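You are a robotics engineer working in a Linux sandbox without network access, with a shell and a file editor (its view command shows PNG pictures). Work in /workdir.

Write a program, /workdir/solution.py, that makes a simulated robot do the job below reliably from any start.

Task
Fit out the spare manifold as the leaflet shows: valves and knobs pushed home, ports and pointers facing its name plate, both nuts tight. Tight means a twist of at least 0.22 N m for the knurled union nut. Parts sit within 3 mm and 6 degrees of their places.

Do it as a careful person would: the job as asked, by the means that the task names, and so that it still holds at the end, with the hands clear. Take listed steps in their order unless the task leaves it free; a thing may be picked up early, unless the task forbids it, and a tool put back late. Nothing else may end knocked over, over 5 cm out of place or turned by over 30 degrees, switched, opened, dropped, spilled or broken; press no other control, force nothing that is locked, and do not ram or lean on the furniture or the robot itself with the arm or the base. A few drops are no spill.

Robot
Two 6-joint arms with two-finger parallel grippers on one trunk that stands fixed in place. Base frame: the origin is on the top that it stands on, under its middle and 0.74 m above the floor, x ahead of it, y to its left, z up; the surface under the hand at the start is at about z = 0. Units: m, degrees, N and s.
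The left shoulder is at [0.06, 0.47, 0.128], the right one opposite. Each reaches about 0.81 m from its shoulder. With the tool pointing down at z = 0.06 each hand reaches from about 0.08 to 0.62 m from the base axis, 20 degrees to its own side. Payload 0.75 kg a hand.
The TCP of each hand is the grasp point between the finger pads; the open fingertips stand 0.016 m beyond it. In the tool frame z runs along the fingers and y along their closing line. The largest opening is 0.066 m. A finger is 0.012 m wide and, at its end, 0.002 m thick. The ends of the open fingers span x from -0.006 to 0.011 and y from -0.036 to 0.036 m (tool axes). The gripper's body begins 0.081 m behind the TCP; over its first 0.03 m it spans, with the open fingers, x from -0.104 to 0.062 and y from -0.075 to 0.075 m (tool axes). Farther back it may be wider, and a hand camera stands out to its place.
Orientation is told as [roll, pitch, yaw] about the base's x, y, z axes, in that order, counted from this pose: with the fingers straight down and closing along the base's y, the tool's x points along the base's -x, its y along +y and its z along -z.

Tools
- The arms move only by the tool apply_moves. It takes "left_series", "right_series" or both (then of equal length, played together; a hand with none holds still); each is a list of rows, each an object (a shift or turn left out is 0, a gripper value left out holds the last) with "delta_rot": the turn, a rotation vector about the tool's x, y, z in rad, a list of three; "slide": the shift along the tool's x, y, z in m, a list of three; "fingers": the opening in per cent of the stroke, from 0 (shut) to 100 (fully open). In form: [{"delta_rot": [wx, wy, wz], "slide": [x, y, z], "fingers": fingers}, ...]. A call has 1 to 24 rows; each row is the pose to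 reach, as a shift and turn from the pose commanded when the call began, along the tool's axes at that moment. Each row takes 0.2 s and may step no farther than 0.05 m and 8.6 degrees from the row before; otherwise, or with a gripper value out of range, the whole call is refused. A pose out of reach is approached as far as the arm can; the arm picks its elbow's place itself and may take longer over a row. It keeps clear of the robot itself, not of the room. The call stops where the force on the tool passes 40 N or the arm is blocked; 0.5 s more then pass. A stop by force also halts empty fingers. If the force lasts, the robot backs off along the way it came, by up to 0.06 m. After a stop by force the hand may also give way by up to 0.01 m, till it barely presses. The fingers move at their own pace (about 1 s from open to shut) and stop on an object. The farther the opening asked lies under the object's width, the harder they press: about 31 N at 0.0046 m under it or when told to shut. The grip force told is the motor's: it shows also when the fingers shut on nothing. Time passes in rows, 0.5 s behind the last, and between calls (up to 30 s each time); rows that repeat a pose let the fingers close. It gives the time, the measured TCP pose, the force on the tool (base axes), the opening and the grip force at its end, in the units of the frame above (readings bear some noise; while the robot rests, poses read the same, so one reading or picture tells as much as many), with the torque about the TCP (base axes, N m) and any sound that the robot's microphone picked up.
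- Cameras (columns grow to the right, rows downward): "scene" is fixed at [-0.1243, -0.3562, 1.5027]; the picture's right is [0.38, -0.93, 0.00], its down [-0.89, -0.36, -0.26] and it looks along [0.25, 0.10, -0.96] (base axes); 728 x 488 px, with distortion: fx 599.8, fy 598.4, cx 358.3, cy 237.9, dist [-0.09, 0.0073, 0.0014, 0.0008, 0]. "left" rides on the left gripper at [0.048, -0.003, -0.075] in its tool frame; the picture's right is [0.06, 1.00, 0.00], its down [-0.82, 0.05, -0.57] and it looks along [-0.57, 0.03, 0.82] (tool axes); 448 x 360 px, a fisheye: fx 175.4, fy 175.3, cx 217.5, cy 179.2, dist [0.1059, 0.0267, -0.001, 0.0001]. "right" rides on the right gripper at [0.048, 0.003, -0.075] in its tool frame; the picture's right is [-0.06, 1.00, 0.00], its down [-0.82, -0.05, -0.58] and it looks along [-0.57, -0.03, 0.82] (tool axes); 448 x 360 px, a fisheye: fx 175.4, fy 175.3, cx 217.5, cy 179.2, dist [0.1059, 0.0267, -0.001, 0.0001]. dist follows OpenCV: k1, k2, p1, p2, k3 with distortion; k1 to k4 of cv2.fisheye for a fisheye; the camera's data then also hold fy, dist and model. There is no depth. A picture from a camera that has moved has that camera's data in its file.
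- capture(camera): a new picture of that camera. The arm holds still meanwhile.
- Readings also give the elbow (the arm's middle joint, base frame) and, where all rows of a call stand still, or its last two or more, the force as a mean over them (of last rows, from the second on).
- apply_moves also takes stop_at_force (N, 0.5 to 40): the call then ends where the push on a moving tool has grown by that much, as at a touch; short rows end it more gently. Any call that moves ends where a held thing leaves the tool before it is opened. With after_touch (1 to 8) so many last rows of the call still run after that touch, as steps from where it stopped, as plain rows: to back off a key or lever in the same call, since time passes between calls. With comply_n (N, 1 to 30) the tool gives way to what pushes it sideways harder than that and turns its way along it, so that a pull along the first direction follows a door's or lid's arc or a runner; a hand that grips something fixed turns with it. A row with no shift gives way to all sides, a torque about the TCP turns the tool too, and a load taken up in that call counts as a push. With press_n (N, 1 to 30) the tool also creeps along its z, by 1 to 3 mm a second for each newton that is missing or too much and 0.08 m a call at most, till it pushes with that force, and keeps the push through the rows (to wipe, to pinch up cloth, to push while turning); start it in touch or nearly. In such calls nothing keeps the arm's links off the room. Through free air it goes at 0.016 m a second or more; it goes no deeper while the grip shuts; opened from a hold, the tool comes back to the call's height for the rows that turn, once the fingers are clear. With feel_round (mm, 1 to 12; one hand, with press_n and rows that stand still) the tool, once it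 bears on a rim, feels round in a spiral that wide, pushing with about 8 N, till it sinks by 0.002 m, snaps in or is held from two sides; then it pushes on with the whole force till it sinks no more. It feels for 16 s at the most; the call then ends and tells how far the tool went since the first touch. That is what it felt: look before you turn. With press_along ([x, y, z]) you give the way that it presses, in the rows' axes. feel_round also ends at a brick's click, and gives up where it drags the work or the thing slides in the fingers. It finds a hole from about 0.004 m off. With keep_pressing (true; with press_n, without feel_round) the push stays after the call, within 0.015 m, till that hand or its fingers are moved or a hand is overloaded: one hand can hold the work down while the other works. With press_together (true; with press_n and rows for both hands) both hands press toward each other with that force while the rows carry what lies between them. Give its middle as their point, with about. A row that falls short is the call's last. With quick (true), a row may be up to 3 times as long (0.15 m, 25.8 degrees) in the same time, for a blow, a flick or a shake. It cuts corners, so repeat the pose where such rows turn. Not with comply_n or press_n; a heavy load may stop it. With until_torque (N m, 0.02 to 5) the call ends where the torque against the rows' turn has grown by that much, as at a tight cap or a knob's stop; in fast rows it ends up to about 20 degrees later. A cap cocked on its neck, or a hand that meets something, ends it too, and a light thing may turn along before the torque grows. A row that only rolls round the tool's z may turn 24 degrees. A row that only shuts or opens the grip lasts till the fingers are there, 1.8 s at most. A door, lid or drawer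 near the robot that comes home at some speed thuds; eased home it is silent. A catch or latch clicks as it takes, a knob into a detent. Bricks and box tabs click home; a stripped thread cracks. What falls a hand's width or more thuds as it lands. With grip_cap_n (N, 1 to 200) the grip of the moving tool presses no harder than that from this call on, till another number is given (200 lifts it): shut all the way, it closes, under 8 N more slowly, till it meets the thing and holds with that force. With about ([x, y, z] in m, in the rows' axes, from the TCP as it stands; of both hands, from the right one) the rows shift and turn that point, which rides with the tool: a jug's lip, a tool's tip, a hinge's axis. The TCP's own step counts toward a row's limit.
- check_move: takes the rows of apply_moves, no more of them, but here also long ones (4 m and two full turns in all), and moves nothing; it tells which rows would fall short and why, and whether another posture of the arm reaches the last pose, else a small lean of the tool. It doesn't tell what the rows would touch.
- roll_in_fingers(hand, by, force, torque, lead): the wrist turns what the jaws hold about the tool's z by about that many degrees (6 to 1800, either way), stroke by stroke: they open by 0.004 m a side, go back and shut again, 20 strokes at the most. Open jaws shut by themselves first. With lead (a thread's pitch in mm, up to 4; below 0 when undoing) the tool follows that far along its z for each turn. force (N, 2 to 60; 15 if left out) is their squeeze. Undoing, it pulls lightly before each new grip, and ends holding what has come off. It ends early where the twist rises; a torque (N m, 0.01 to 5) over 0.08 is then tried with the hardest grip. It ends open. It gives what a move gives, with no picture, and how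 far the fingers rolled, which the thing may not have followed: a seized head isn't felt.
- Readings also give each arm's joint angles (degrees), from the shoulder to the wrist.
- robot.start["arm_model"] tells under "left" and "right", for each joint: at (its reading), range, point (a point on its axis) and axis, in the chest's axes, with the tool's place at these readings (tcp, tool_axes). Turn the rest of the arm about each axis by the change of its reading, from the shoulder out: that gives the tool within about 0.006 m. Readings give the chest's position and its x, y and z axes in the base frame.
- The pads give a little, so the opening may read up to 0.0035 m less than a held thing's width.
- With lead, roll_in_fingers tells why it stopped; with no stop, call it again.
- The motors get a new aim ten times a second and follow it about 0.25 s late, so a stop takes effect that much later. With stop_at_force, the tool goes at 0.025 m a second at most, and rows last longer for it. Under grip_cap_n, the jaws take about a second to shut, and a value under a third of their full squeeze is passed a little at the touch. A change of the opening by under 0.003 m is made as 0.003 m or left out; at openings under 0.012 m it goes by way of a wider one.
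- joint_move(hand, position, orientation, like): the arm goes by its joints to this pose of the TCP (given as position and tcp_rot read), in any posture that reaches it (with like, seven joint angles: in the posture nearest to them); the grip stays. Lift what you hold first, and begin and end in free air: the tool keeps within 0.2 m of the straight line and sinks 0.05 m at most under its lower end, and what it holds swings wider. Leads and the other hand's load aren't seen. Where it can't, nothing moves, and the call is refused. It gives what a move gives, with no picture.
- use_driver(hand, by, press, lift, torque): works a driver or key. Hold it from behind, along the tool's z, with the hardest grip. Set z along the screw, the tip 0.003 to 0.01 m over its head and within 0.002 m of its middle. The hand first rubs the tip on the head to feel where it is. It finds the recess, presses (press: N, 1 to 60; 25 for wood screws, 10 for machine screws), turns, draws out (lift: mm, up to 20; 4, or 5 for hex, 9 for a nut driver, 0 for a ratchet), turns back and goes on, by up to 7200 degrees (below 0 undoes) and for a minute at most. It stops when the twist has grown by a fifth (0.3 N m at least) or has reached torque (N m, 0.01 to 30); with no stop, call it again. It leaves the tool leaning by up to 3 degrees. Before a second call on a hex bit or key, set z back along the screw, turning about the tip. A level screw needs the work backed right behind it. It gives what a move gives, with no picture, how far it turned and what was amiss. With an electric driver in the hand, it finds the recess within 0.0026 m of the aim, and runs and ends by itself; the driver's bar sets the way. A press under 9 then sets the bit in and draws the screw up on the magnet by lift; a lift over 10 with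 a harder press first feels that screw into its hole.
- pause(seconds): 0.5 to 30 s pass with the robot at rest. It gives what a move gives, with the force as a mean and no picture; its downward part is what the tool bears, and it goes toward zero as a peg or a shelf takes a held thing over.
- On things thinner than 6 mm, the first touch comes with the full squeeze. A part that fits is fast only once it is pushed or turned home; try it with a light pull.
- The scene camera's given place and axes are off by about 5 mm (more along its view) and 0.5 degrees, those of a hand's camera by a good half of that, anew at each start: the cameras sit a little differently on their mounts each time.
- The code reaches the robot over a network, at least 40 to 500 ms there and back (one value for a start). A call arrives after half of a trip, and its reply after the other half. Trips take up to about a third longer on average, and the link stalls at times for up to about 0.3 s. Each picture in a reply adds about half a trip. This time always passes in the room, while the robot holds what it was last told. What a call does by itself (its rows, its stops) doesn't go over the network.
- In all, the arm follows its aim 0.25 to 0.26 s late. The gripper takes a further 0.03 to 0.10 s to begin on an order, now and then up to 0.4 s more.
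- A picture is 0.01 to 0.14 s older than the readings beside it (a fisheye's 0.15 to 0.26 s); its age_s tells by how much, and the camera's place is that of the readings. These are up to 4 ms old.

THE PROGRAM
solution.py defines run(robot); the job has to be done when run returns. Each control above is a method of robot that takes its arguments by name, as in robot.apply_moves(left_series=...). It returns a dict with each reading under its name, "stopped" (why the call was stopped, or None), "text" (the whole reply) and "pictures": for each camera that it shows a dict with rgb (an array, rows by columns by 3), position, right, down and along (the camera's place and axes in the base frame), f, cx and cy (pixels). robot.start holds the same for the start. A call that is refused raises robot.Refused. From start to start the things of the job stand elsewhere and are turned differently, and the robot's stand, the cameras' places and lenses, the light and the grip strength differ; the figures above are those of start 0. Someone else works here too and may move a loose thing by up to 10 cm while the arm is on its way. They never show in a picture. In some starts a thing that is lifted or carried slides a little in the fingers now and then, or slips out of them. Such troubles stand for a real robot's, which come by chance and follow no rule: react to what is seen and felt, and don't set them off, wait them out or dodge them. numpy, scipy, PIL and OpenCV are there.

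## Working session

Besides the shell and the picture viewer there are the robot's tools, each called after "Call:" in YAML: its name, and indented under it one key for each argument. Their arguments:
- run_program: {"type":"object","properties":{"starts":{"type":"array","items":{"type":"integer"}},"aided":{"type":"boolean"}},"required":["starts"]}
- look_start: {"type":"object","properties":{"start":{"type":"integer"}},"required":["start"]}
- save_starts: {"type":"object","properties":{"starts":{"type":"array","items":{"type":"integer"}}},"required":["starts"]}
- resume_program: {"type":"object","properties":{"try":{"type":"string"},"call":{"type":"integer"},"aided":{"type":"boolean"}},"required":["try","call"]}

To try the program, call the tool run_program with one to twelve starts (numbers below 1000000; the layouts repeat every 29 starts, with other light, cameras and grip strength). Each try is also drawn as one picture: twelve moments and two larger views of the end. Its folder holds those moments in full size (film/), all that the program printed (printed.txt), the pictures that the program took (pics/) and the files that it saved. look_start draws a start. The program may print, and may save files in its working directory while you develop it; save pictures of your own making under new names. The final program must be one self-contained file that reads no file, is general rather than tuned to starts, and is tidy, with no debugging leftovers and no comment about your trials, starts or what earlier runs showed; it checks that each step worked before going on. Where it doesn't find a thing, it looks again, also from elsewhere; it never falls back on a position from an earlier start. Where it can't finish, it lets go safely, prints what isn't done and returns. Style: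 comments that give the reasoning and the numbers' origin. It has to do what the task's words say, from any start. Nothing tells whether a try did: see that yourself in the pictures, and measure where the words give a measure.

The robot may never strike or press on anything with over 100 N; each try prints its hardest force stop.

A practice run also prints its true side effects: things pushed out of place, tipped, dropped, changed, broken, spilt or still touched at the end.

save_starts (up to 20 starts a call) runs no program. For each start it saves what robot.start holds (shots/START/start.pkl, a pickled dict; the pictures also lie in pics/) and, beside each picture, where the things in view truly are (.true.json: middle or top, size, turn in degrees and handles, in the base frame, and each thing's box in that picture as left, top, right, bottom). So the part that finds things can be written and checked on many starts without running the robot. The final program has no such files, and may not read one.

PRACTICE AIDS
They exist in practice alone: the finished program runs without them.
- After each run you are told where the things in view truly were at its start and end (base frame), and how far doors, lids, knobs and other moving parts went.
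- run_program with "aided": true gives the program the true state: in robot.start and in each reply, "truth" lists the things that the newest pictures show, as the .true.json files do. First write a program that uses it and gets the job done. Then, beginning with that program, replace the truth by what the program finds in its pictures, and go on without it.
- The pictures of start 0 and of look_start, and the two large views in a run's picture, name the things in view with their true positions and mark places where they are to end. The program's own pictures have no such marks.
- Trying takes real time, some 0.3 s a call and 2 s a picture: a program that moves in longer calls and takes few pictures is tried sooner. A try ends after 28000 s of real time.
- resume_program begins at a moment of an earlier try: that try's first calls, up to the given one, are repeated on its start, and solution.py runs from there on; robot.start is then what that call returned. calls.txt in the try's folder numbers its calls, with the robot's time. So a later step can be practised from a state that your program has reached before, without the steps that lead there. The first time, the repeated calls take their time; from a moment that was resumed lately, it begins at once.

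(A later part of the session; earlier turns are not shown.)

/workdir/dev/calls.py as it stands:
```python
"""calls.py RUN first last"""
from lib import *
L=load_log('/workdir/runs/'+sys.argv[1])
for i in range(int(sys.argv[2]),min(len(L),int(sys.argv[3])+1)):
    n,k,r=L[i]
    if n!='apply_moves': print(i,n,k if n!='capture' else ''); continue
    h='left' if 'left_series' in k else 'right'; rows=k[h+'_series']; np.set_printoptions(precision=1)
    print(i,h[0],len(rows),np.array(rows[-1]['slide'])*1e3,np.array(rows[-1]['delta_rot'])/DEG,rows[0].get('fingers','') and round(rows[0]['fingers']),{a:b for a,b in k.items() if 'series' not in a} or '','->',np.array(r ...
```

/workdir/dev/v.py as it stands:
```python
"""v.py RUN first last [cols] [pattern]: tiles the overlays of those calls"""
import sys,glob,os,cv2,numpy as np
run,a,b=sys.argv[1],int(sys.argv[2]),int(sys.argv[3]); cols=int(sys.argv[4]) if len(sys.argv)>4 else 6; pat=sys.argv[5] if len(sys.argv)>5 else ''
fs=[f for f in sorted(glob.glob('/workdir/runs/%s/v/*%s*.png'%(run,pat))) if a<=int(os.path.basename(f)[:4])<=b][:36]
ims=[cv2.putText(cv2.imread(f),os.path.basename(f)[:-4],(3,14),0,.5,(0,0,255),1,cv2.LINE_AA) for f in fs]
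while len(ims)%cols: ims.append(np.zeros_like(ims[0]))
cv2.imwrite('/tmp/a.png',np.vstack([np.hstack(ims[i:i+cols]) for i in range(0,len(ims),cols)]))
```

```bash
cd /workdir/dev; export OMP_NUM_THREADS=1; sed -n '16,400p' ../runs/019_start0/dbg.txt | awk '$1>=359 && $1<=387 && /held/' | sed 's/.*valve\[/[/'; python calls.py 019_start0 360 376 | cut -c1-170;  python calls.py 019_start0 382 386 q| cut -c1-190; python calls.py 019_start0 433 438 q| cut -c1-190; python v.py 019_start0 357 438 6
```

```text
[-212.2  -50.6   69.5] tilt86 hd126 s1.14(e0.60) err[-2.2  0.4  2.5] tt89 ty154
[-10.1  79.1 144. ] tilt4 hd-115 s1.44(e0.75) err[-1.1  0.1  0. ] tt5 ty-29
[-10.   79.1 143.5] tilt1 hd-118 s1.56(e0.79) err[-4.   2.1  0.5] tt1 ty-18
[-10.1  79.2 143.6] tilt2 hd-119 s1.56(e0.79) err[-4.1  2.2 -0.4] tt1 ty-18
[ 185.6 -152.1   38.9] tilt91 hd-19 s1.45(e0.76) err[ 0.6 -1.1  0.9] tt90 ty163
[ 186.  -152.4   33.6] tilt91 hd-19 s1.66(e0.85) err[ 0.  -0.4 -0.4] tt90 ty168
360 r 2 [ 1.6  0.8 23. ] [-0.2 -0.5  0.4]   -> [  71.2 -189.7   54.1] F [0.9 0.9 4.5] Tz 0.07 w 0.0456   
361 r 1 [-1.3 -0.6  0.7] [-0.1  0.  -0.2]   -> [  71.2 -190.1   52.8] F [0.7 1.8 6. ] Tz 0.06 w 0.0456   
362 r 5 [ 2.2  1.2 31.7] [ 0.   0.1 -0.4]   -> [  64.6 -195.6   22.9] F [0.1 2.3 5.2] Tz 0.05 w 0.0456   
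363 r 1 [-4.5  4.8 -3.5] [-0.8 -0.6  0.6]   -> [  65.  -193.8   21.6] F [-0.7 -9.3  1.7] Tz -0.04 w 0.0456   
364 r 1 [ 0.4 -0.2  0.7] [ 0.1  0.1 -0.4]   -> [  65.4 -193.7   21. ] F [-0.9 -6.9  2.3] Tz 0.07 w 0.0456   
365 r 1 [0. 0. 0.] [0. 0. 0.] 0.0  -> [  65.7 -193.5   21. ] F [-2.4 -7.5  0.2] Tz 0.0 w 0.0247   
366 r 7 [ 11.5  -3.5 -61.3] [-0.9 -2.1 -0.6]   -> [  66.5 -194.7   73.1] F [ 0.   0.4 -9.2] Tz -0.07 w 0.0245   
367 capture 
368 r 5 [ -17.8   55.8 -152.6] [ 1.2 -0.   0.5]   -> [  76.2 -119.3  225.8] F [ -0.3 -11.4  -6.5] Tz -0.03 w 0.0245   
369 r 23 [-240.8  -25.4   61.5] [ -67.4  -46.  -108. ]   -> [282.6 -29.1 120.3] F [-12.7 -10.6   0.9] Tz -0.16 w 0.0279   
370 capture 
371 r 2 [ 7.2 -0.9  5.5] [-10.7  -2.   -3.8]   -> [282.5 -26.3 111.6] F [-14.2 -14.4   0.4] Tz -0.18 w 0.0291   
372 r 1 [ 5.1  0.9 -0.7] [ 0.4 -0.3  0.4]   -> [282.7 -26.5 109. ] F [-8.6 -8.   0.8] Tz -0.16 w 0.0291   
373 r 1 [-1.1 -1.4 -1.8] [ 0.2  0.3 -0.1]   -> [284.1 -25.8 108.5] F [-16.2 -13.5   1.3] Tz -0.27 w 0.0291   
374 r 3 [8.8 1.  4.7] [-0.2 -0.3  0.1]   -> [283.5 -26.5 104.6] F [3.1 1.9 3.1] Tz 0.24 w 0.0291   
375 r 3 [-36.8   3.7 -10.5] [ 0.4  1.1 -1.7]   -> [282.7 -27.  119.3] F [ 7.4  7.  -5.1] Tz -0.13 w 0.0291   
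376 capture 
382 r 2 [-5.2 -3.7 20.2] [11.8 -2.2  2.5]   -> [ 452.9 -246.4   33.2] F [-10.7  -5.3  -0.7] Tz -0.03 w 0.0291   [ 26.3  20.8 101.2  10.2  48.4 131.5]
383 r 1 [-6.2 -2.2  4.3] [ 0.1 -0.6  0.3]   -> [ 452.5 -248.    30.7] F [1.6 0.8 4.1] Tz 0.02 w 0.0291   [ 26.1  21.  101.5  10.5  48.1 131.4]
384 r 1 [-0.9  0.1  0.7] [ 0. -0. -0.]   -> [ 452.2 -249.4   29.8] F [3.3 1.7 4.4] Tz 0.02 w 0.0291   [ 25.9  21.  101.7  10.5  47.9 131.4]
385 r 3 [ 1.7 -1.9  6.2] [ 0.1  0.  -0.3]   -> [ 451.3 -247.9   23.7] F [-1.4 -0.7  2.7] Tz 0.04 w 0.0291   [ 26.2  21.8 101.8  10.4  47.5 131.4]
386 r 3 [ 11.7   7.1 -35.2] [-1.8  2.  -0.1]   -> [ 453.4 -247.    39.5] F [-0.9 -0.3 -9.5] Tz -0.09 w 0.0291   [ 26.2  20.3 100.6   9.8  49.6 132. ]
433 r 2 [ 0.6 -5.9 26.6] [ 0.2  1.1 -0.6]   -> [ 181.8 -209.7   61.7] F [-0.3  2.1  6.1] Tz -0.01 w 0.046   [ 68.9  -3.6 128.3  -6.9  55.7  90.6]
434 r 1 [ 0.1 -0.   0.9] [0.  0.  0.4]   -> [ 181.7 -210.    60. ] F [0.3 1.4 3.9] Tz 0.02 w 0.046   [ 68.7  -3.5 128.6  -6.6  55.1  90.5]
435 r 5 [ 0.1 -0.  31.4] [ 0.  -0.2 -0.4]   -> [ 183.9 -211.    29.7] F [0.  1.7 5.4] Tz -0.07 w 0.046   [ 68.3   0.3 131.3  -7.4  48.4  91.3]
436 r 1 [ 1.6  6.7 -2.9] [-0.9  0.2  0.1]   -> [ 182.9 -209.4   28.3] F [-2.9 -8.1  0.2] Tz 0.04 w 0.046   [ 68.6   0.7 131.1  -7.5  48.2  91.7]
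437 r 1 [-0.7 -4.2  3.1] [ 0.6  0.  -0.1]   -> [ 183.2 -209.    27.4] F [-1.2 -0.9  3.8] Tz -0.05 w 0.046   [ 68.6   1.  131.   -7.5  48.2  91.7]
438 r 3 [ -1.9   3.5 -68.5] [-1.9 -0.3  0. ]   -> [ 180.8 -208.8   82.8] F [ 1.3  0.1 -8.2] Tz 0.05 w 0.046   [ 69.1  -6.  126.3  -6.5  59.8  90.3]
```

View /tmp/a.png

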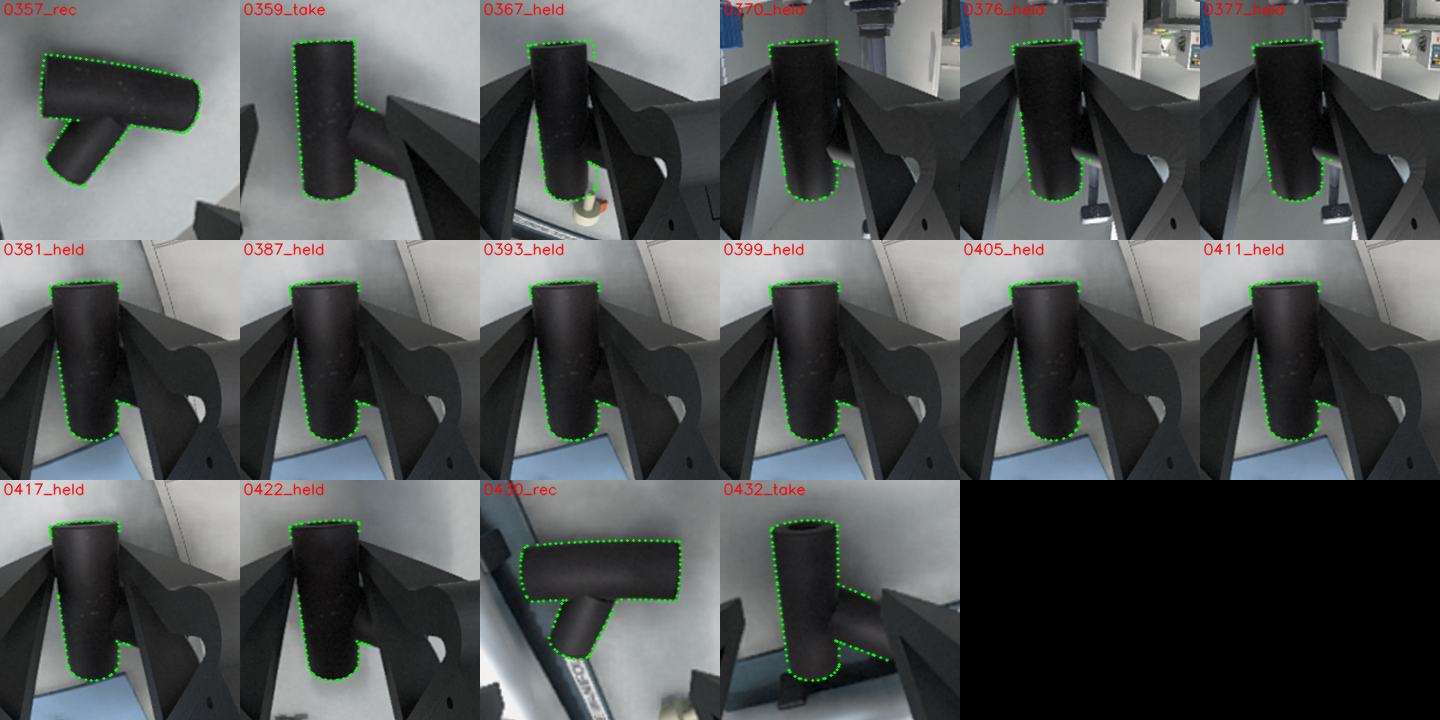

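```bash
cd /workdir/runs; cat > ../dev/d.sh <<'E'
#!/bin/bash
# d.sh RUN first last [grep -v pattern]
awk -v a=$2 -v b=$3 '$1>=a && $1<=b' /workdir/runs/$1/dbg.txt | grep -v "${4:-recognise\|^[0-9]* [0-9]*s *put [0-9]\|put at\|sink from}" | sed -e 's/ tilt/ t/; s/  */ /g; s/\[ /[/g; s/ vs last \[[^]]*\]//; s/the commanded pose is now the measured one//; s/ [0-9]*s / /' | cut -c1-${W:-150}
E
chmod +x ../dev/d.sh; for k in 2 5; do grep "PRINT\|STOPPED\|== bring" 019_start$k/dbg.txt | head -34 | cut -c1-110 | sed 's/stopped in//'; echo; done
```

```text
54 84s == bring left centring ring
78 143s == bring right centring ring
98 178s == bring hose nipple
118 207s == bring blanking plug
141 236s == bring left union nut
222 402s  STOPPED  row 13 (left hand): the torque grew by the amount asked; the commanded pose is no
239 424s == bring right union nut
311 582s  STOPPED  row 12 (right hand): the torque grew by the amount asked; the commanded pose is n
327 603s == bring valve 1
377 656s PRINT valve 1: the valve did not go down into its place
382 680s PRINT valve 1: the valve has slid in the fingers
421 721s PRINT valve 1: the valve did not go down into its place
460 763s PRINT valve 1: the valve did not go down into its place
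499 806s PRINT valve 1: the valve did not go down into its place
507 824s   STOPPED  row 4 (right hand): the force on the tool passed its limit at 40 N (the readings
513 830s   STOPPED  row 3 (right hand): the force on the tool passed its limit at 40 N (the readings
519 835s   STOPPED  row 4 (right hand): the force on the tool passed its limit at 44 N (the readings
525 840s   STOPPED  row 4 (right hand): the force on the tool passed its limit at 43 N (the readings
531 845s   STOPPED  row 3 (right hand): the force on the tool passed its limit at 40 N (the readings
537 850s   STOPPED  row 3 (right hand): the force on the tool passed its limit at 40 N (the readings
538 851s PRINT valve 1: the valve did not go down into its place
576 892s PRINT valve 1: the valve did not go down into its place
615 937s   STOPPED  row 4 (right hand): the force on the tool passed its limit at 40 N (the readings
616 938s PRINT valve 1: the valve did not go down into its place
656 981s PRINT valve 1: the valve did not go down into its place
695 1025s PRINT valve 1: the valve did not go down into its place
702 1040s   STOPPED  row 3 (right hand): the force on the tool passed its limit at 40 N (the reading
706 1043s   STOPPED  row 2 (right hand): the force on the tool passed its limit at 40 N (the reading
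720 1055s   STOPPED  row 3 (right hand): the force on the tool passed its limit at 40 N (the reading
724 1058s   STOPPED  row 3 (right hand): the force on the tool passed its limit at 40 N (the reading
725 1060s PRINT valve 1: the valve did not go down into its place
763 1098s PRINT valve 1: the valve did not go down into its place
804 1148s PRINT valve 1: the valve did not go down into its place
845 1195s PRINT valve 1: the valve did not go down into its place

53 88s == bring left centring ring
75 142s == bring right centring ring
97 180s == bring hose nipple
117 215s == bring blanking plug
138 249s == bring left union nut
206 414s  STOPPED  row 12 (left hand): the torque grew by the amount asked; the commanded pose is no
225 441s == bring right union nut
298 604s  STOPPED  row 13 (right hand): the torque grew by the amount asked; the commanded pose is n
316 629s == bring valve 1
326 644s PRINT valve 1: the fingers met something
326 644s == bring valve 1
336 659s PRINT valve 1: the fingers met something
336 659s == bring valve 1
346 675s PRINT valve 1: the fingers met something
346 675s == bring valve 1
398 736s PRINT valve 1: the valve did not go down into its place
438 783s PRINT valve 1: the valve did not go down into its place
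454 810s == bring valve 1
481 845s PRINT valve 1: the valve has slid in the fingers
503 883s == bring valve 1
515 900s PRINT valve 1: the fingers met something
515 900s == bring valve 1
545 943s PRINT valve 1: the valve has slid in the fingers
573 980s == bring valve 1
625 1042s PRINT valve 1: the valve did not go down into its place
636 1075s == bring valve 1
648 1094s PRINT valve 1: the fingers met something
648 1094s == bring valve 1
658 1111s PRINT valve 1: the fingers met something
658 1111s == bring valve 1
709 1171s PRINT valve 1: the valve did not go down into its place
748 1230s PRINT valve 2: the valve did not go down into its place
787 1278s PRINT valve 2: the valve did not go down into its place
826 1326s PRINT valve 2: the valve did not go down into its place
```

```bash
cd /workdir; wc -l src/*.py dev/*.py; cat src/a_geom.py src/e_arm.py
```

```text
   130 src/a_geom.py
   221 src/b_shape.py
    63 src/c_parts.py
   242 src/d_view.py
   303 src/e_arm.py
   126 src/f_room.py
   256 src/g_find.py
   146 src/h_survey.py
   141 src/i_plan.py
   151 src/j_hand.py
   254 src/k_job.py
    13 src/l_run.py
    67 dev/ba.py
    29 dev/ba_finger.py
    39 dev/ba_man.py
    48 dev/ba_part.py
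    31 dev/base.py
     4 dev/build.py
     8 dev/calls.py
    30 dev/cam.py
    12 dev/kerr.py
    22 dev/kerr2.py
    29 dev/kin.py
    33 dev/lag.py
    98 dev/lib.py
    15 dev/mont.py
    21 dev/ortho.py
     6 dev/shots.py
    10 dev/sub.py
     9 dev/t1.py
     5 dev/t2.py
    11 dev/t3.py
    10 dev/t4.py
     9 dev/t5.py
    48 dev/t6.py
    22 dev/t7.py
    24 dev/t8.py
    19 dev/tri.py
     7 dev/v.py
    48 dev/x1.py
    21 dev/x2.py
    33 dev/x3.py
    32 dev/x4.py
    27 dev/x5.py
    31 dev/x6.py
    22 dev/x7.py
    13 dev/x8.py
     3 dev/x9.py
   106 dev/x_dbg.py
    70 dev/x_exp.py
    11 dev/x_log.py
  3129 total
import functools
import itertools

import cv2
import numpy as np

cv2.setNumThreads(1)

MM = 1e-3
DEG = np.pi / 180
EX, EY, EZ = np.eye(3)


# ---------------------------------------------------------------------------------------------
# Geometry. A pose is a 4 x 4 matrix; a step is a shift and a rotation vector, six numbers.
# ---------------------------------------------------------------------------------------------

def norm(v):
    return np.linalg.norm(v, axis=-1)


def unit(v):
    return v / np.maximum(norm(v), 1e-12)[..., None]


def rot(vector):
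    """The rotation matrix of a rotation vector."""
    return cv2.Rodrigues(np.asarray(vector, float))[0]


def sine_vector(R):
    """The axis of a rotation times the sine of its angle."""
    return (R[..., [2, 0, 1], [1, 2, 0]] - R[..., [1, 2, 0], [2, 0, 1]]) / 2


def rotvec(R):
    """The rotation vector of a rotation matrix."""
    angle = np.arctan2(norm(sine_vector(R)), (np.trace(R) - 1) / 2)
    return unit(sine_vector(R)) * angle if angle < 3 else cv2.Rodrigues(np.array(R))[0].ravel()


def about(axis, angles):
    """Rotations about x, y or z (0, 1, 2) for an array of angles."""
    R = np.zeros(np.shape(angles) + (3, 3))
    i, j = (axis + 1) % 3, (axis + 2) % 3
    R[..., axis, axis] = 1
    R[..., i, i] = R[..., j, j] = np.cos(angles)
    R[..., j, i], R[..., i, j] = np.sin(angles), -np.sin(angles)
    return R


def pose(R=np.eye(3), p=(0, 0, 0)):
    """A pose, or an array of them."""
    T = np.zeros(np.broadcast_shapes(np.shape(R)[:-2], np.shape(p)[:-1]) + (4, 4))
    T[..., :3, :3], T[..., :3, 3], T[..., 3, 3] = R, p, 1
    return T


def shift(x=0.0, y=0.0, z=0.0):
    return pose(p=np.stack(np.broadcast_arrays(x, y, z), -1))


def yaw(angles):
    return pose(about(2, angles))


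def pitch(angles):
    return pose(about(1, angles))


def inv(T):
    R = np.swapaxes(T[..., :3, :3], -1, -2)
    return pose(R, -(R @ T[..., :3, 3:])[..., 0])


def apply(T, points):
    """Points given in the axes of pose T, in the outer axes."""
    return np.asarray(points) @ T[:3, :3].T + T[:3, 3]


def nudged(T, step):
    """T after a step in its own axes."""
    return T @ pose(rot(step[3:]), step[:3])


def step_between(A, B):
    """The step for which nudged(A, step) is B."""
    D = inv(A) @ B
    return np.r_[D[:3, 3], rotvec(D[:3, :3])]


def carry(T):
    """The matrix that turns a step in the axes of pose T into the same motion in the outer axes."""
    R, p = T[:3, :3], T[:3, 3]
    return np.block([[R, np.cross(np.eye(3), p) @ R], [np.zeros((3, 3)), R]])


def spread_of(mm, degrees):
    """Six standard deviations of a step."""
    return np.r_[np.broadcast_to(mm, 3) * MM, np.broadcast_to(degrees, 3) * DEG]


def known_to(mm, degrees, T=np.eye(4)):
    """The information matrix of a thing at pose T whose place is known so well in the outer axes."""
    return carry(T).T @ np.diag(spread_of(mm, degrees) ** -2) @ carry(T)


def swing(a, b):
    """The smallest rotation that takes direction a to direction b."""
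    normal = np.cross(a, b)
    if norm(normal) < 1e-9:
        return np.eye(3) if a @ b > 0 else rot(unit(np.cross(a, EX if abs(a[0]) < 0.9 else EY)) * np.pi)
    return rot(unit(normal) * np.arctan2(norm(normal), a @ b))


def angle_between(a, b):
    return np.arctan2(norm(np.cross(a, b)), np.sum(a * b, -1))


def wrap(angle):
    return (angle + np.pi) % (2 * np.pi) - np.pi


def heading(v):
    return np.arctan2(v[..., 1], v[..., 0])


def ramp(x, low, high):
    """0 at low, rising to 1 at high."""
    return np.clip((x - low) / (high - low), 0, 1)
# ---------------------------------------------------------------------------------------------
# The arms: kinematics, calibration on the manifold, and moves that allow for the joints' friction.
# ---------------------------------------------------------------------------------------------

UPPER_ARM, FOREARM, HAND = np.array([0.05955, 0, 0.3]), 0.3, 0.1997        # from robot.start['arm_model']
# The joints' ranges, narrowed by the 5 degrees that a reading may be off and away from the
# stretched elbow and the straight wrist, where small moves of the tool need large ones of the joints.
LOWEST, HIGHEST = np.array([-165, -95, 16, -150, 14, -168]) * DEG, np.array([165, 64, 168, 150, 120, 168]) * DEG
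FULL_OPENING = 0.0659
CAMERA_MOUNTS = {'left': pose(rot(np.array([-28.14, -26.45, 83.64]) * DEG), (0.04774, -0.0029, -0.075)),
                 'right': pose(rot(np.array([-26.88, -28.6, 90.19]) * DEG), (0.04774, 0.003, -0.075))}
# A finger's corners in tool axes (mm, y from its pad): the two of its tip, and up its two sharp edges.
FINGER_CORNERS = np.array([(9.06, 0.03, 16.3), (-1.1, -0.1, 16.1), (19.75, 24.26, -38), (-27.42, 7.33, -55)])
FINGER_OUTLINE = np.array([(9.3, -0.3, 16.6), (-1.3, -0.4, 16.4), (-27.4, 7, -55), (-25, 6, -80), (-20, 35, -80),
                           (20, 35, -80), (21, 27, -62), (26, 26, -58), (27, 24, -46), (19.8, 24.5, -38)])
PAD_X, TIP_Z = 4.0, 16.4                     # mm; the middle of a fingertip's edge, in tool axes
# The gripper's body, its cameras and the wrist, as spheres in tool axes, with 5 mm to spare.
BODY = np.array([(x, y, -96, 20) for x in (-15, 15) for y in range(-60, 61, 20)]
                + [(x, y, -96, 20) for x in (-89, -65, -40) for y in (-15, 15)]
                + [(48, 0, -88, 24), (-70, 0, -125, 37), (0, 0, -130, 50), (0, 0, -170, 47), (0, 0, -200, 47)]) * MM


def links(q):
    """For arrays of joint angles: the elbow, the wrist and the tool's pose, counted from the shoulder."""
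    q = np.moveaxis(q, -1, 0)
    R = about(2, q[0]) @ about(1, q[1])
    elbow = R @ UPPER_ARM
    R = R @ about(1, q[2] - np.pi / 2)
    wrist = elbow + FOREARM * R[..., 0]
    R = R @ about(0, q[3]) @ about(1, q[4]) @ about(0, q[5]) @ about(1, np.pi / 2)
    return elbow, wrist, pose(R, wrist + HAND * R[..., 2])


def forward(q):
    return links(q)[2]


def inverse(T):
    """The joint angles, elbow up, for arrays of tool poses; out of reach the arm is stretched."""
    x, y, z = np.moveaxis(T[..., :3, 3] - HAND * T[..., :3, 2], -1, 0)
    out, upper = np.hypot(x, y), norm(UPPER_ARM)
    span = np.hypot(out, z)
    rise = np.arctan2(z, out) + np.arccos(np.clip((upper ** 2 + span ** 2 - FOREARM ** 2) / (2 * upper * span), -1, 1))
    waist, shoulder = np.arctan2(y, x), np.arctan2(UPPER_ARM[2], UPPER_ARM[0]) - rise
    dip = np.arctan2(upper * np.sin(rise) - z, out - upper * np.cos(rise))
    M = about(1, -dip) @ about(2, -waist) @ T[..., :3, :3] @ about(1, -np.pi / 2)
    return np.stack([waist, shoulder, dip - shoulder + np.pi / 2, np.arctan2(M[..., 1, 0], -M[..., 2, 0]),
                     np.arccos(np.clip(M[..., 0, 0], -1, 1)), np.arctan2(M[..., 0, 1], M[..., 0, 2])], -1)


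def joint_margin(q):
    return np.minimum(q - LOWEST, HIGHEST - q).min(-1)


def strain(q):
    """What a posture costs: little in the middle of the ranges, inf outside them. A nearly
    stretched arm is the least exact, and its friction reads as up to 27 N."""
    margin = joint_margin(q)
    cost = ramp(margin, 14 * DEG, 0) + 2 * ramp(q[..., 2], 42 * DEG, 16 * DEG) + 0.2 * abs(q[..., 3])
    return np.where(margin < 0, np.inf, cost)


def friction(q):
    """How far each joint sags under its command, and by how much more that has to lead it before it moves.
    Both are fitted to commands and readings, and grow with the levers at which the links' weights hang."""
    elbow, wrist, T = links(q)
    upper, fore, hand = np.array([elbow, wrist - elbow, T[:3, 2]]) @ (np.cos(q[0]), np.sin(q[0]), 0)
    load = 3.3 * upper + 1.84 * fore + 0.14 * hand
    return (np.array([0, 0.21 + load, 2.37 * fore - 0.31, 0, 0.25 * hand, 0]) * DEG,
            np.array([0.14, 0.52 + 0.53 * abs(load), 0.47, 0.19, 0.2, 0.22]) * DEG)


def upright_tool(x, y, z, turned=0.0):
    """The tool's pose with the fingers straight down; unturned, its camera is on the robot's side."""
    return shift(x, y, z) @ yaw(turned) @ pitch(np.pi)


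def finger_edges(width):
    s = Shape(1.0)
    for side in (1, -1):
        a, b, c, d = (FINGER_CORNERS + [0, width / MM / 2, 0]) * [1, side, 1]
        for start, end, first, last in ((a, b, 0.12, 0.88), (b, d, 0.03, 0.95), (a, c, 0.03, 0.9)):
            s.line(start + first * (end - start), start + last * (end - start), EX - EZ, EX - EZ)
    return s


# Points on one finger in tool axes (mm, y from its pad); it widens and thickens from the tip on.
FINGER = np.array([(x, y, TIP_Z - back, 0) for back in (0, 4, 8, 13, 19, 26, 34, 43, 54, 66, 80)
                   for x in np.linspace(-1.3 - 0.366 * back, 9.3 + 0.2 * back, 3 if back < 30 else 4)
                   for y in (0.1 * back, 2 + 0.42 * min(back, 60))])


def fingers_at(width):
    """Both fingers as spheres without radius, for an opening or an array of them."""
    one = FINGER * MM + np.multiply.outer(width, [0, 0.5, 0, 0])[..., None, :]
    return np.concatenate([one, one * [1, -1, 1, 1]], -2)


def placed(T, spheres):
    """Points or spheres given in the axes of each of the poses T, in the outer axes."""
    centres, radii = spheres[..., :3] @ np.swapaxes(T[..., :3, :3], -1, -2) + T[..., None, :3, 3], spheres[..., 3:]
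    return np.concatenate([centres, np.broadcast_to(radii, centres.shape[:-1] + radii.shape[-1:])], -1)


class Link:
    """The line to the robot; it keeps the newest readings."""

    def __init__(self, robot):
        self.robot, self.readings = robot, robot.start

    def call(self, name, **arguments):
        self.readings = getattr(self.robot, name)(**arguments)
        return self.readings

    def picture(self, camera):
        return self.robot.capture(camera=camera)['pictures'][camera]


class Arm:
    """One arm. Its poses and joint angles are the true ones, in the bench frame, unless named as read."""

    def __init__(self, link, name):
        self.link, self.name, self.side = link, name, 1 if name == 'left' else -1
        self.shoulder_read = np.array([0.06, 0.47 * self.side, 0.1281])
        self.base = np.eye(4)                    # the robot's base in the bench frame
        self.errors = np.zeros(15)               # of the joints (6), the shoulder's place (3), the camera (6)
        self.sightings = []
        self.local = np.eye(4)                   # what the newest picture adds to them, for this posture
        self.aim = None                          # the commanded pose, which the robot doesn't tell
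        self.load, self.grasp = None, None       # the part in the fingers, at its pose in tool axes, and how it was taken
        # The fingers show in every picture, and so tell how the camera really sits on the hand.
        view = View(link.robot.start['pictures'][name])
        view.pose = CAMERA_MOUNTS[name]
        fingers = Thing('fingers', finger_edges(self.width), np.eye(4))
        self.mount = inv(fit([view], fingers, known_to(2.5, 0.2), (16, 10, 6, 4, 2, 2)).pose) @ CAMERA_MOUNTS[name]

    def reading(self, what):
        return np.array(self.link.readings[f'{self.name}_{what}'], float)

    @property
    def width(self):
        return float(self.reading('width'))

    def pose_read(self, position, orientation):
        a, b, c = np.array(orientation) * DEG
        return pose(about(2, c) @ about(1, b) @ about(0, a) @ about(1, np.pi), position - self.shoulder_read)

    @property
    def read(self):
        """The joint angles as read; the tool's pose gives them finer than their own readings do."""
        return inverse(self.pose_read(self.reading('position'), self.reading('tcp_rot')))

    @property
    def q(self):
        return self.read + self.errors[:6]

    @property
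    def shoulder(self):
        return self.local @ self.base @ shift(*self.shoulder_read + self.errors[6:9])

    @property
    def tool(self):
        return self.shoulder @ forward(self.q)

    def solve(self, T):
        return inverse(inv(self.shoulder) @ T)

    # ----- the room that it takes up

    def foot(self):
        shape = Shape(40).lathe([(111, 0), (111, 22), (72, 22), (72, 175)])
        return Thing('arm', shape, self.base @ shift(*self.shoulder_read[:2]))

    def body(self, with_hand):
        """The links as they stand now, generously."""
        elbow, wrist, T = links(self.q)
        shape = Shape(40).rod(-0.15 * elbow / MM, 1.15 * elbow / MM, 68).rod(elbow / MM, wrist / MM, 52)
        if with_hand:
            shape.lathe([(50, -240), (112, -150), (112, -78), (70, -60), (42, 18)], T[:3, 3] / MM, T[:3, :3])
        return Thing('arm', shape, self.shoulder)

    def room_at(self, q, width, things, load=None):
        """How far the arm at these joint angles, with this load (spheres in tool axes), keeps off the things and itself."""
        elbow, wrist, T = links(q)
        rigid = BODY if load is None else np.concatenate([np.broadcast_to(BODY, load.shape[:-2] + BODY.shape), load], -2)
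        forearm = wrist[..., None, :] + np.array([0.2, 0.45, 0.7])[:, None] * (elbow - wrist)[..., None, :]
        hand = np.concatenate([placed(T, fingers_at(width)), placed(T, rigid)], -2)
        spheres = np.concatenate([hand, np.concatenate([forearm, np.full(forearm.shape[:-1] + (1,), 0.05)], -1)], -2)
        along = np.clip(hand[..., :3] @ elbow[..., None] / (UPPER_ARM @ UPPER_ARM), 0, 1)
        upper_arm = (norm(hand[..., :3] - along * elbow[..., None, :]) - hand[..., 3]).min(-1) - 0.06
        return np.minimum(gaps(placed(self.shoulder, spheres), things).min(-1), upper_arm)

    # ----- seeing

    def cameras(self, read, errors):
        """The camera's poses for arrays of readings (second index) and of errors (first index)."""
        tools = shift(*(self.shoulder_read + errors[:, None, 6:9]).transpose(2, 0, 1)) @ forward(read + errors[:, None, :6])
        return self.base @ tools @ np.array([nudged(self.mount, e[9:]) for e in errors])[:, None]

    def place_camera(self, view):
        view.pose = self.cameras(view.read[None], self.errors[None])[0, 0]

    def look(self):
        """A picture from this hand, with the fingers masked; the arm must have come to rest."""
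        view = View(self.link.picture(self.name))
        view.arm, view.read, view.arms = self, self.read, [self.body(with_hand=False)]
        self.local = np.eye(4)
        self.place_camera(view)
        view.clear[338:] = 0                     # the palm
        for side in (1, -1):
            corners = (FINGER_OUTLINE * MM + EY * self.width / 2) * [1, side, 1]
            outline = np.linspace(corners, np.roll(corners, -1, 0), 8, axis=1).reshape(-1, 3)
            uv = np.round(view.pixels(apply(inv(nudged(self.mount, self.errors[9:])), outline))).astype(np.int32)
            cv2.fillPoly(view.clear, [uv], 0)
            cv2.polylines(view.clear, [uv], True, 0, 6)
        return view

    def calibrate(self, view, seen):
        """Take in how this view showed the manifold, and solve for the arm's errors anew."""
        camera = inv(seen.pose) @ view.pose
        covariance = np.linalg.inv(carry(camera).T @ seen.information @ carry(camera) + known_to(50, 20))
        # The model of constant joint errors holds to about 0.5 mm and 0.15 degrees.
        covariance += np.diag(spread_of(0.5, 0.15) ** 2)
        self.sightings.append((view.read, camera, np.linalg.cholesky(np.linalg.inv(covariance)).T))
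        del self.sightings[10:-24]               # the survey's, which lie wide apart, and the newest stay
        read, cameras, weights = (np.array(column) for column in zip(*self.sightings))
        expected = np.r_[np.full(6, 2.5 * DEG), np.full(3, 10 * MM), spread_of(0.4, 0.15)]
        for _ in range(4):                       # Gauss-Newton, in units of the expected errors, soft on outliers
            D = inv(cameras) @ self.cameras(read, self.errors + np.vstack([np.zeros(15), np.diag(expected) / 100]))
            misfits = (weights @ np.concatenate([D[..., :3, 3], sine_vector(D[..., :3, :3])], -1)[..., None]).reshape(16, -1)
            J = (misfits[1:] - misfits[0]) * 100
            trust = J / np.hypot(1, misfits[0] / 2)
            self.errors = self.errors - expected * np.linalg.solve(trust @ J.T + np.eye(15), trust @ misfits[0] + self.errors / expected)
        self.place_camera(view)

    # ----- moving

    def send(self, aims, width=None, **options):
        """Command these poses, one a row; gives why the robot stopped, or None."""
        for first in range(0, len(aims), 24):
            steps = [step_between(self.aim, aim) for aim in aims[first:first + 24]]
            rows = [{'slide': step[:3].tolist(), 'delta_rot': step[3:].tolist()} for step in steps]
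            if width is not None:
                rows[0]['fingers'] = float(np.clip(100 * width / FULL_OPENING, 0, 100))
            stopped = self.link.call('apply_moves', **{f'{self.name}_series': rows}, **options)['stopped']
            if stopped:                          # the robot then holds the place that it has reached
                self.aim = forward(self.read)
                return stopped
            self.aim = nudged(self.aim, steps[-1])
        return None

    def follow(self, joints, width=None, rest=0, **options):
        """Go through these joint angles, each command leading its joint by just its slack; rest adds rows that stand still."""
        lead, commands = np.zeros(6), [inverse(self.aim)]
        goals = np.array(joints) - self.errors[:6]
        for goal, step in zip(goals, np.diff([self.read, *goals], axis=0)):
            lead = np.clip(lead + step / (0.1 * DEG), -1, 1)
            sag, slack = friction(goal + self.errors[:6])
            command = goal - sag + lead * slack
            jump = step_between(forward(commands[-1]), forward(command))
            rows = max(norm(jump[:3]) / 0.045, norm(jump[3:]) / (8 * DEG))
            commands.extend(np.linspace(commands[-1], command, int(rows) + 2)[1:])
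        return self.send(forward(np.array(commands[1:] + commands[-1:] * rest)), width, **options)

    def line(self, goal, pace=0.02, turn=6 * DEG, **options):
        """Take the tool straight to the goal, by at most that shift and turn a row."""
        start = self.tool
        step = step_between(start, goal)
        rows = int(max(norm(step[:3]) / pace, norm(step[3:]) / turn)) + 1
        poses = np.array([nudged(start, step * (i + 1) / rows) for i in range(rows)])
        return self.follow(self.solve(poses), **options)

    def miss(self, goal):
        return norm(self.tool[:3, 3] - goal[:3, 3])

    def settle(self, goal, within, tries, **options):
        """Go to the goal, and again till the tool is that near. Each call ends some 0.9 mm off
        along each axis by chance, so only a small share of a miss is taken for a lasting error."""
        aim = goal
        for _ in range(tries):
            if self.line(aim, **options) or self.miss(goal) < within:
                break
            aim = shift(*0.3 * np.clip((goal - self.tool)[:3, 3], -3 * MM, 3 * MM)) @ aim

    def swing_to(self, q, **options):
        """Turn all joints evenly to the angles q, at 0.2 m/s at most."""
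        return self.follow(between(self.q, q, 0.04, 7.5 * DEG)[1:], **options)

    def grip(self, width, **options):
        return self.send([self.aim], width, **options)

    def jump_to(self, position, orientation=(0, 0, 0)):
        """Go through free air to this pose, given as it would be read; after that the commanded pose is known."""
        self.link.call('joint_move', hand=self.name, position=[float(v) for v in position], orientation=[float(v) for v in orientation])
        self.aim = self.pose_read(position, orientation)


def between(a, b, pace, angle):
    """Joint angles from a to b, so close that the tool shifts and turns by no more than that between them."""
    poses = forward(np.linspace(a, b, 9))
    steps = inv(poses[:-1]) @ poses[1:]
    turned = np.arccos(np.clip((np.trace(steps[:, :3, :3], axis1=1, axis2=2) - 1) / 2, -1, 1))
    return np.linspace(a, b, int(8 * max(norm(steps[:, :3, 3]).max() / pace, turned.max() / angle)) + 2)
```

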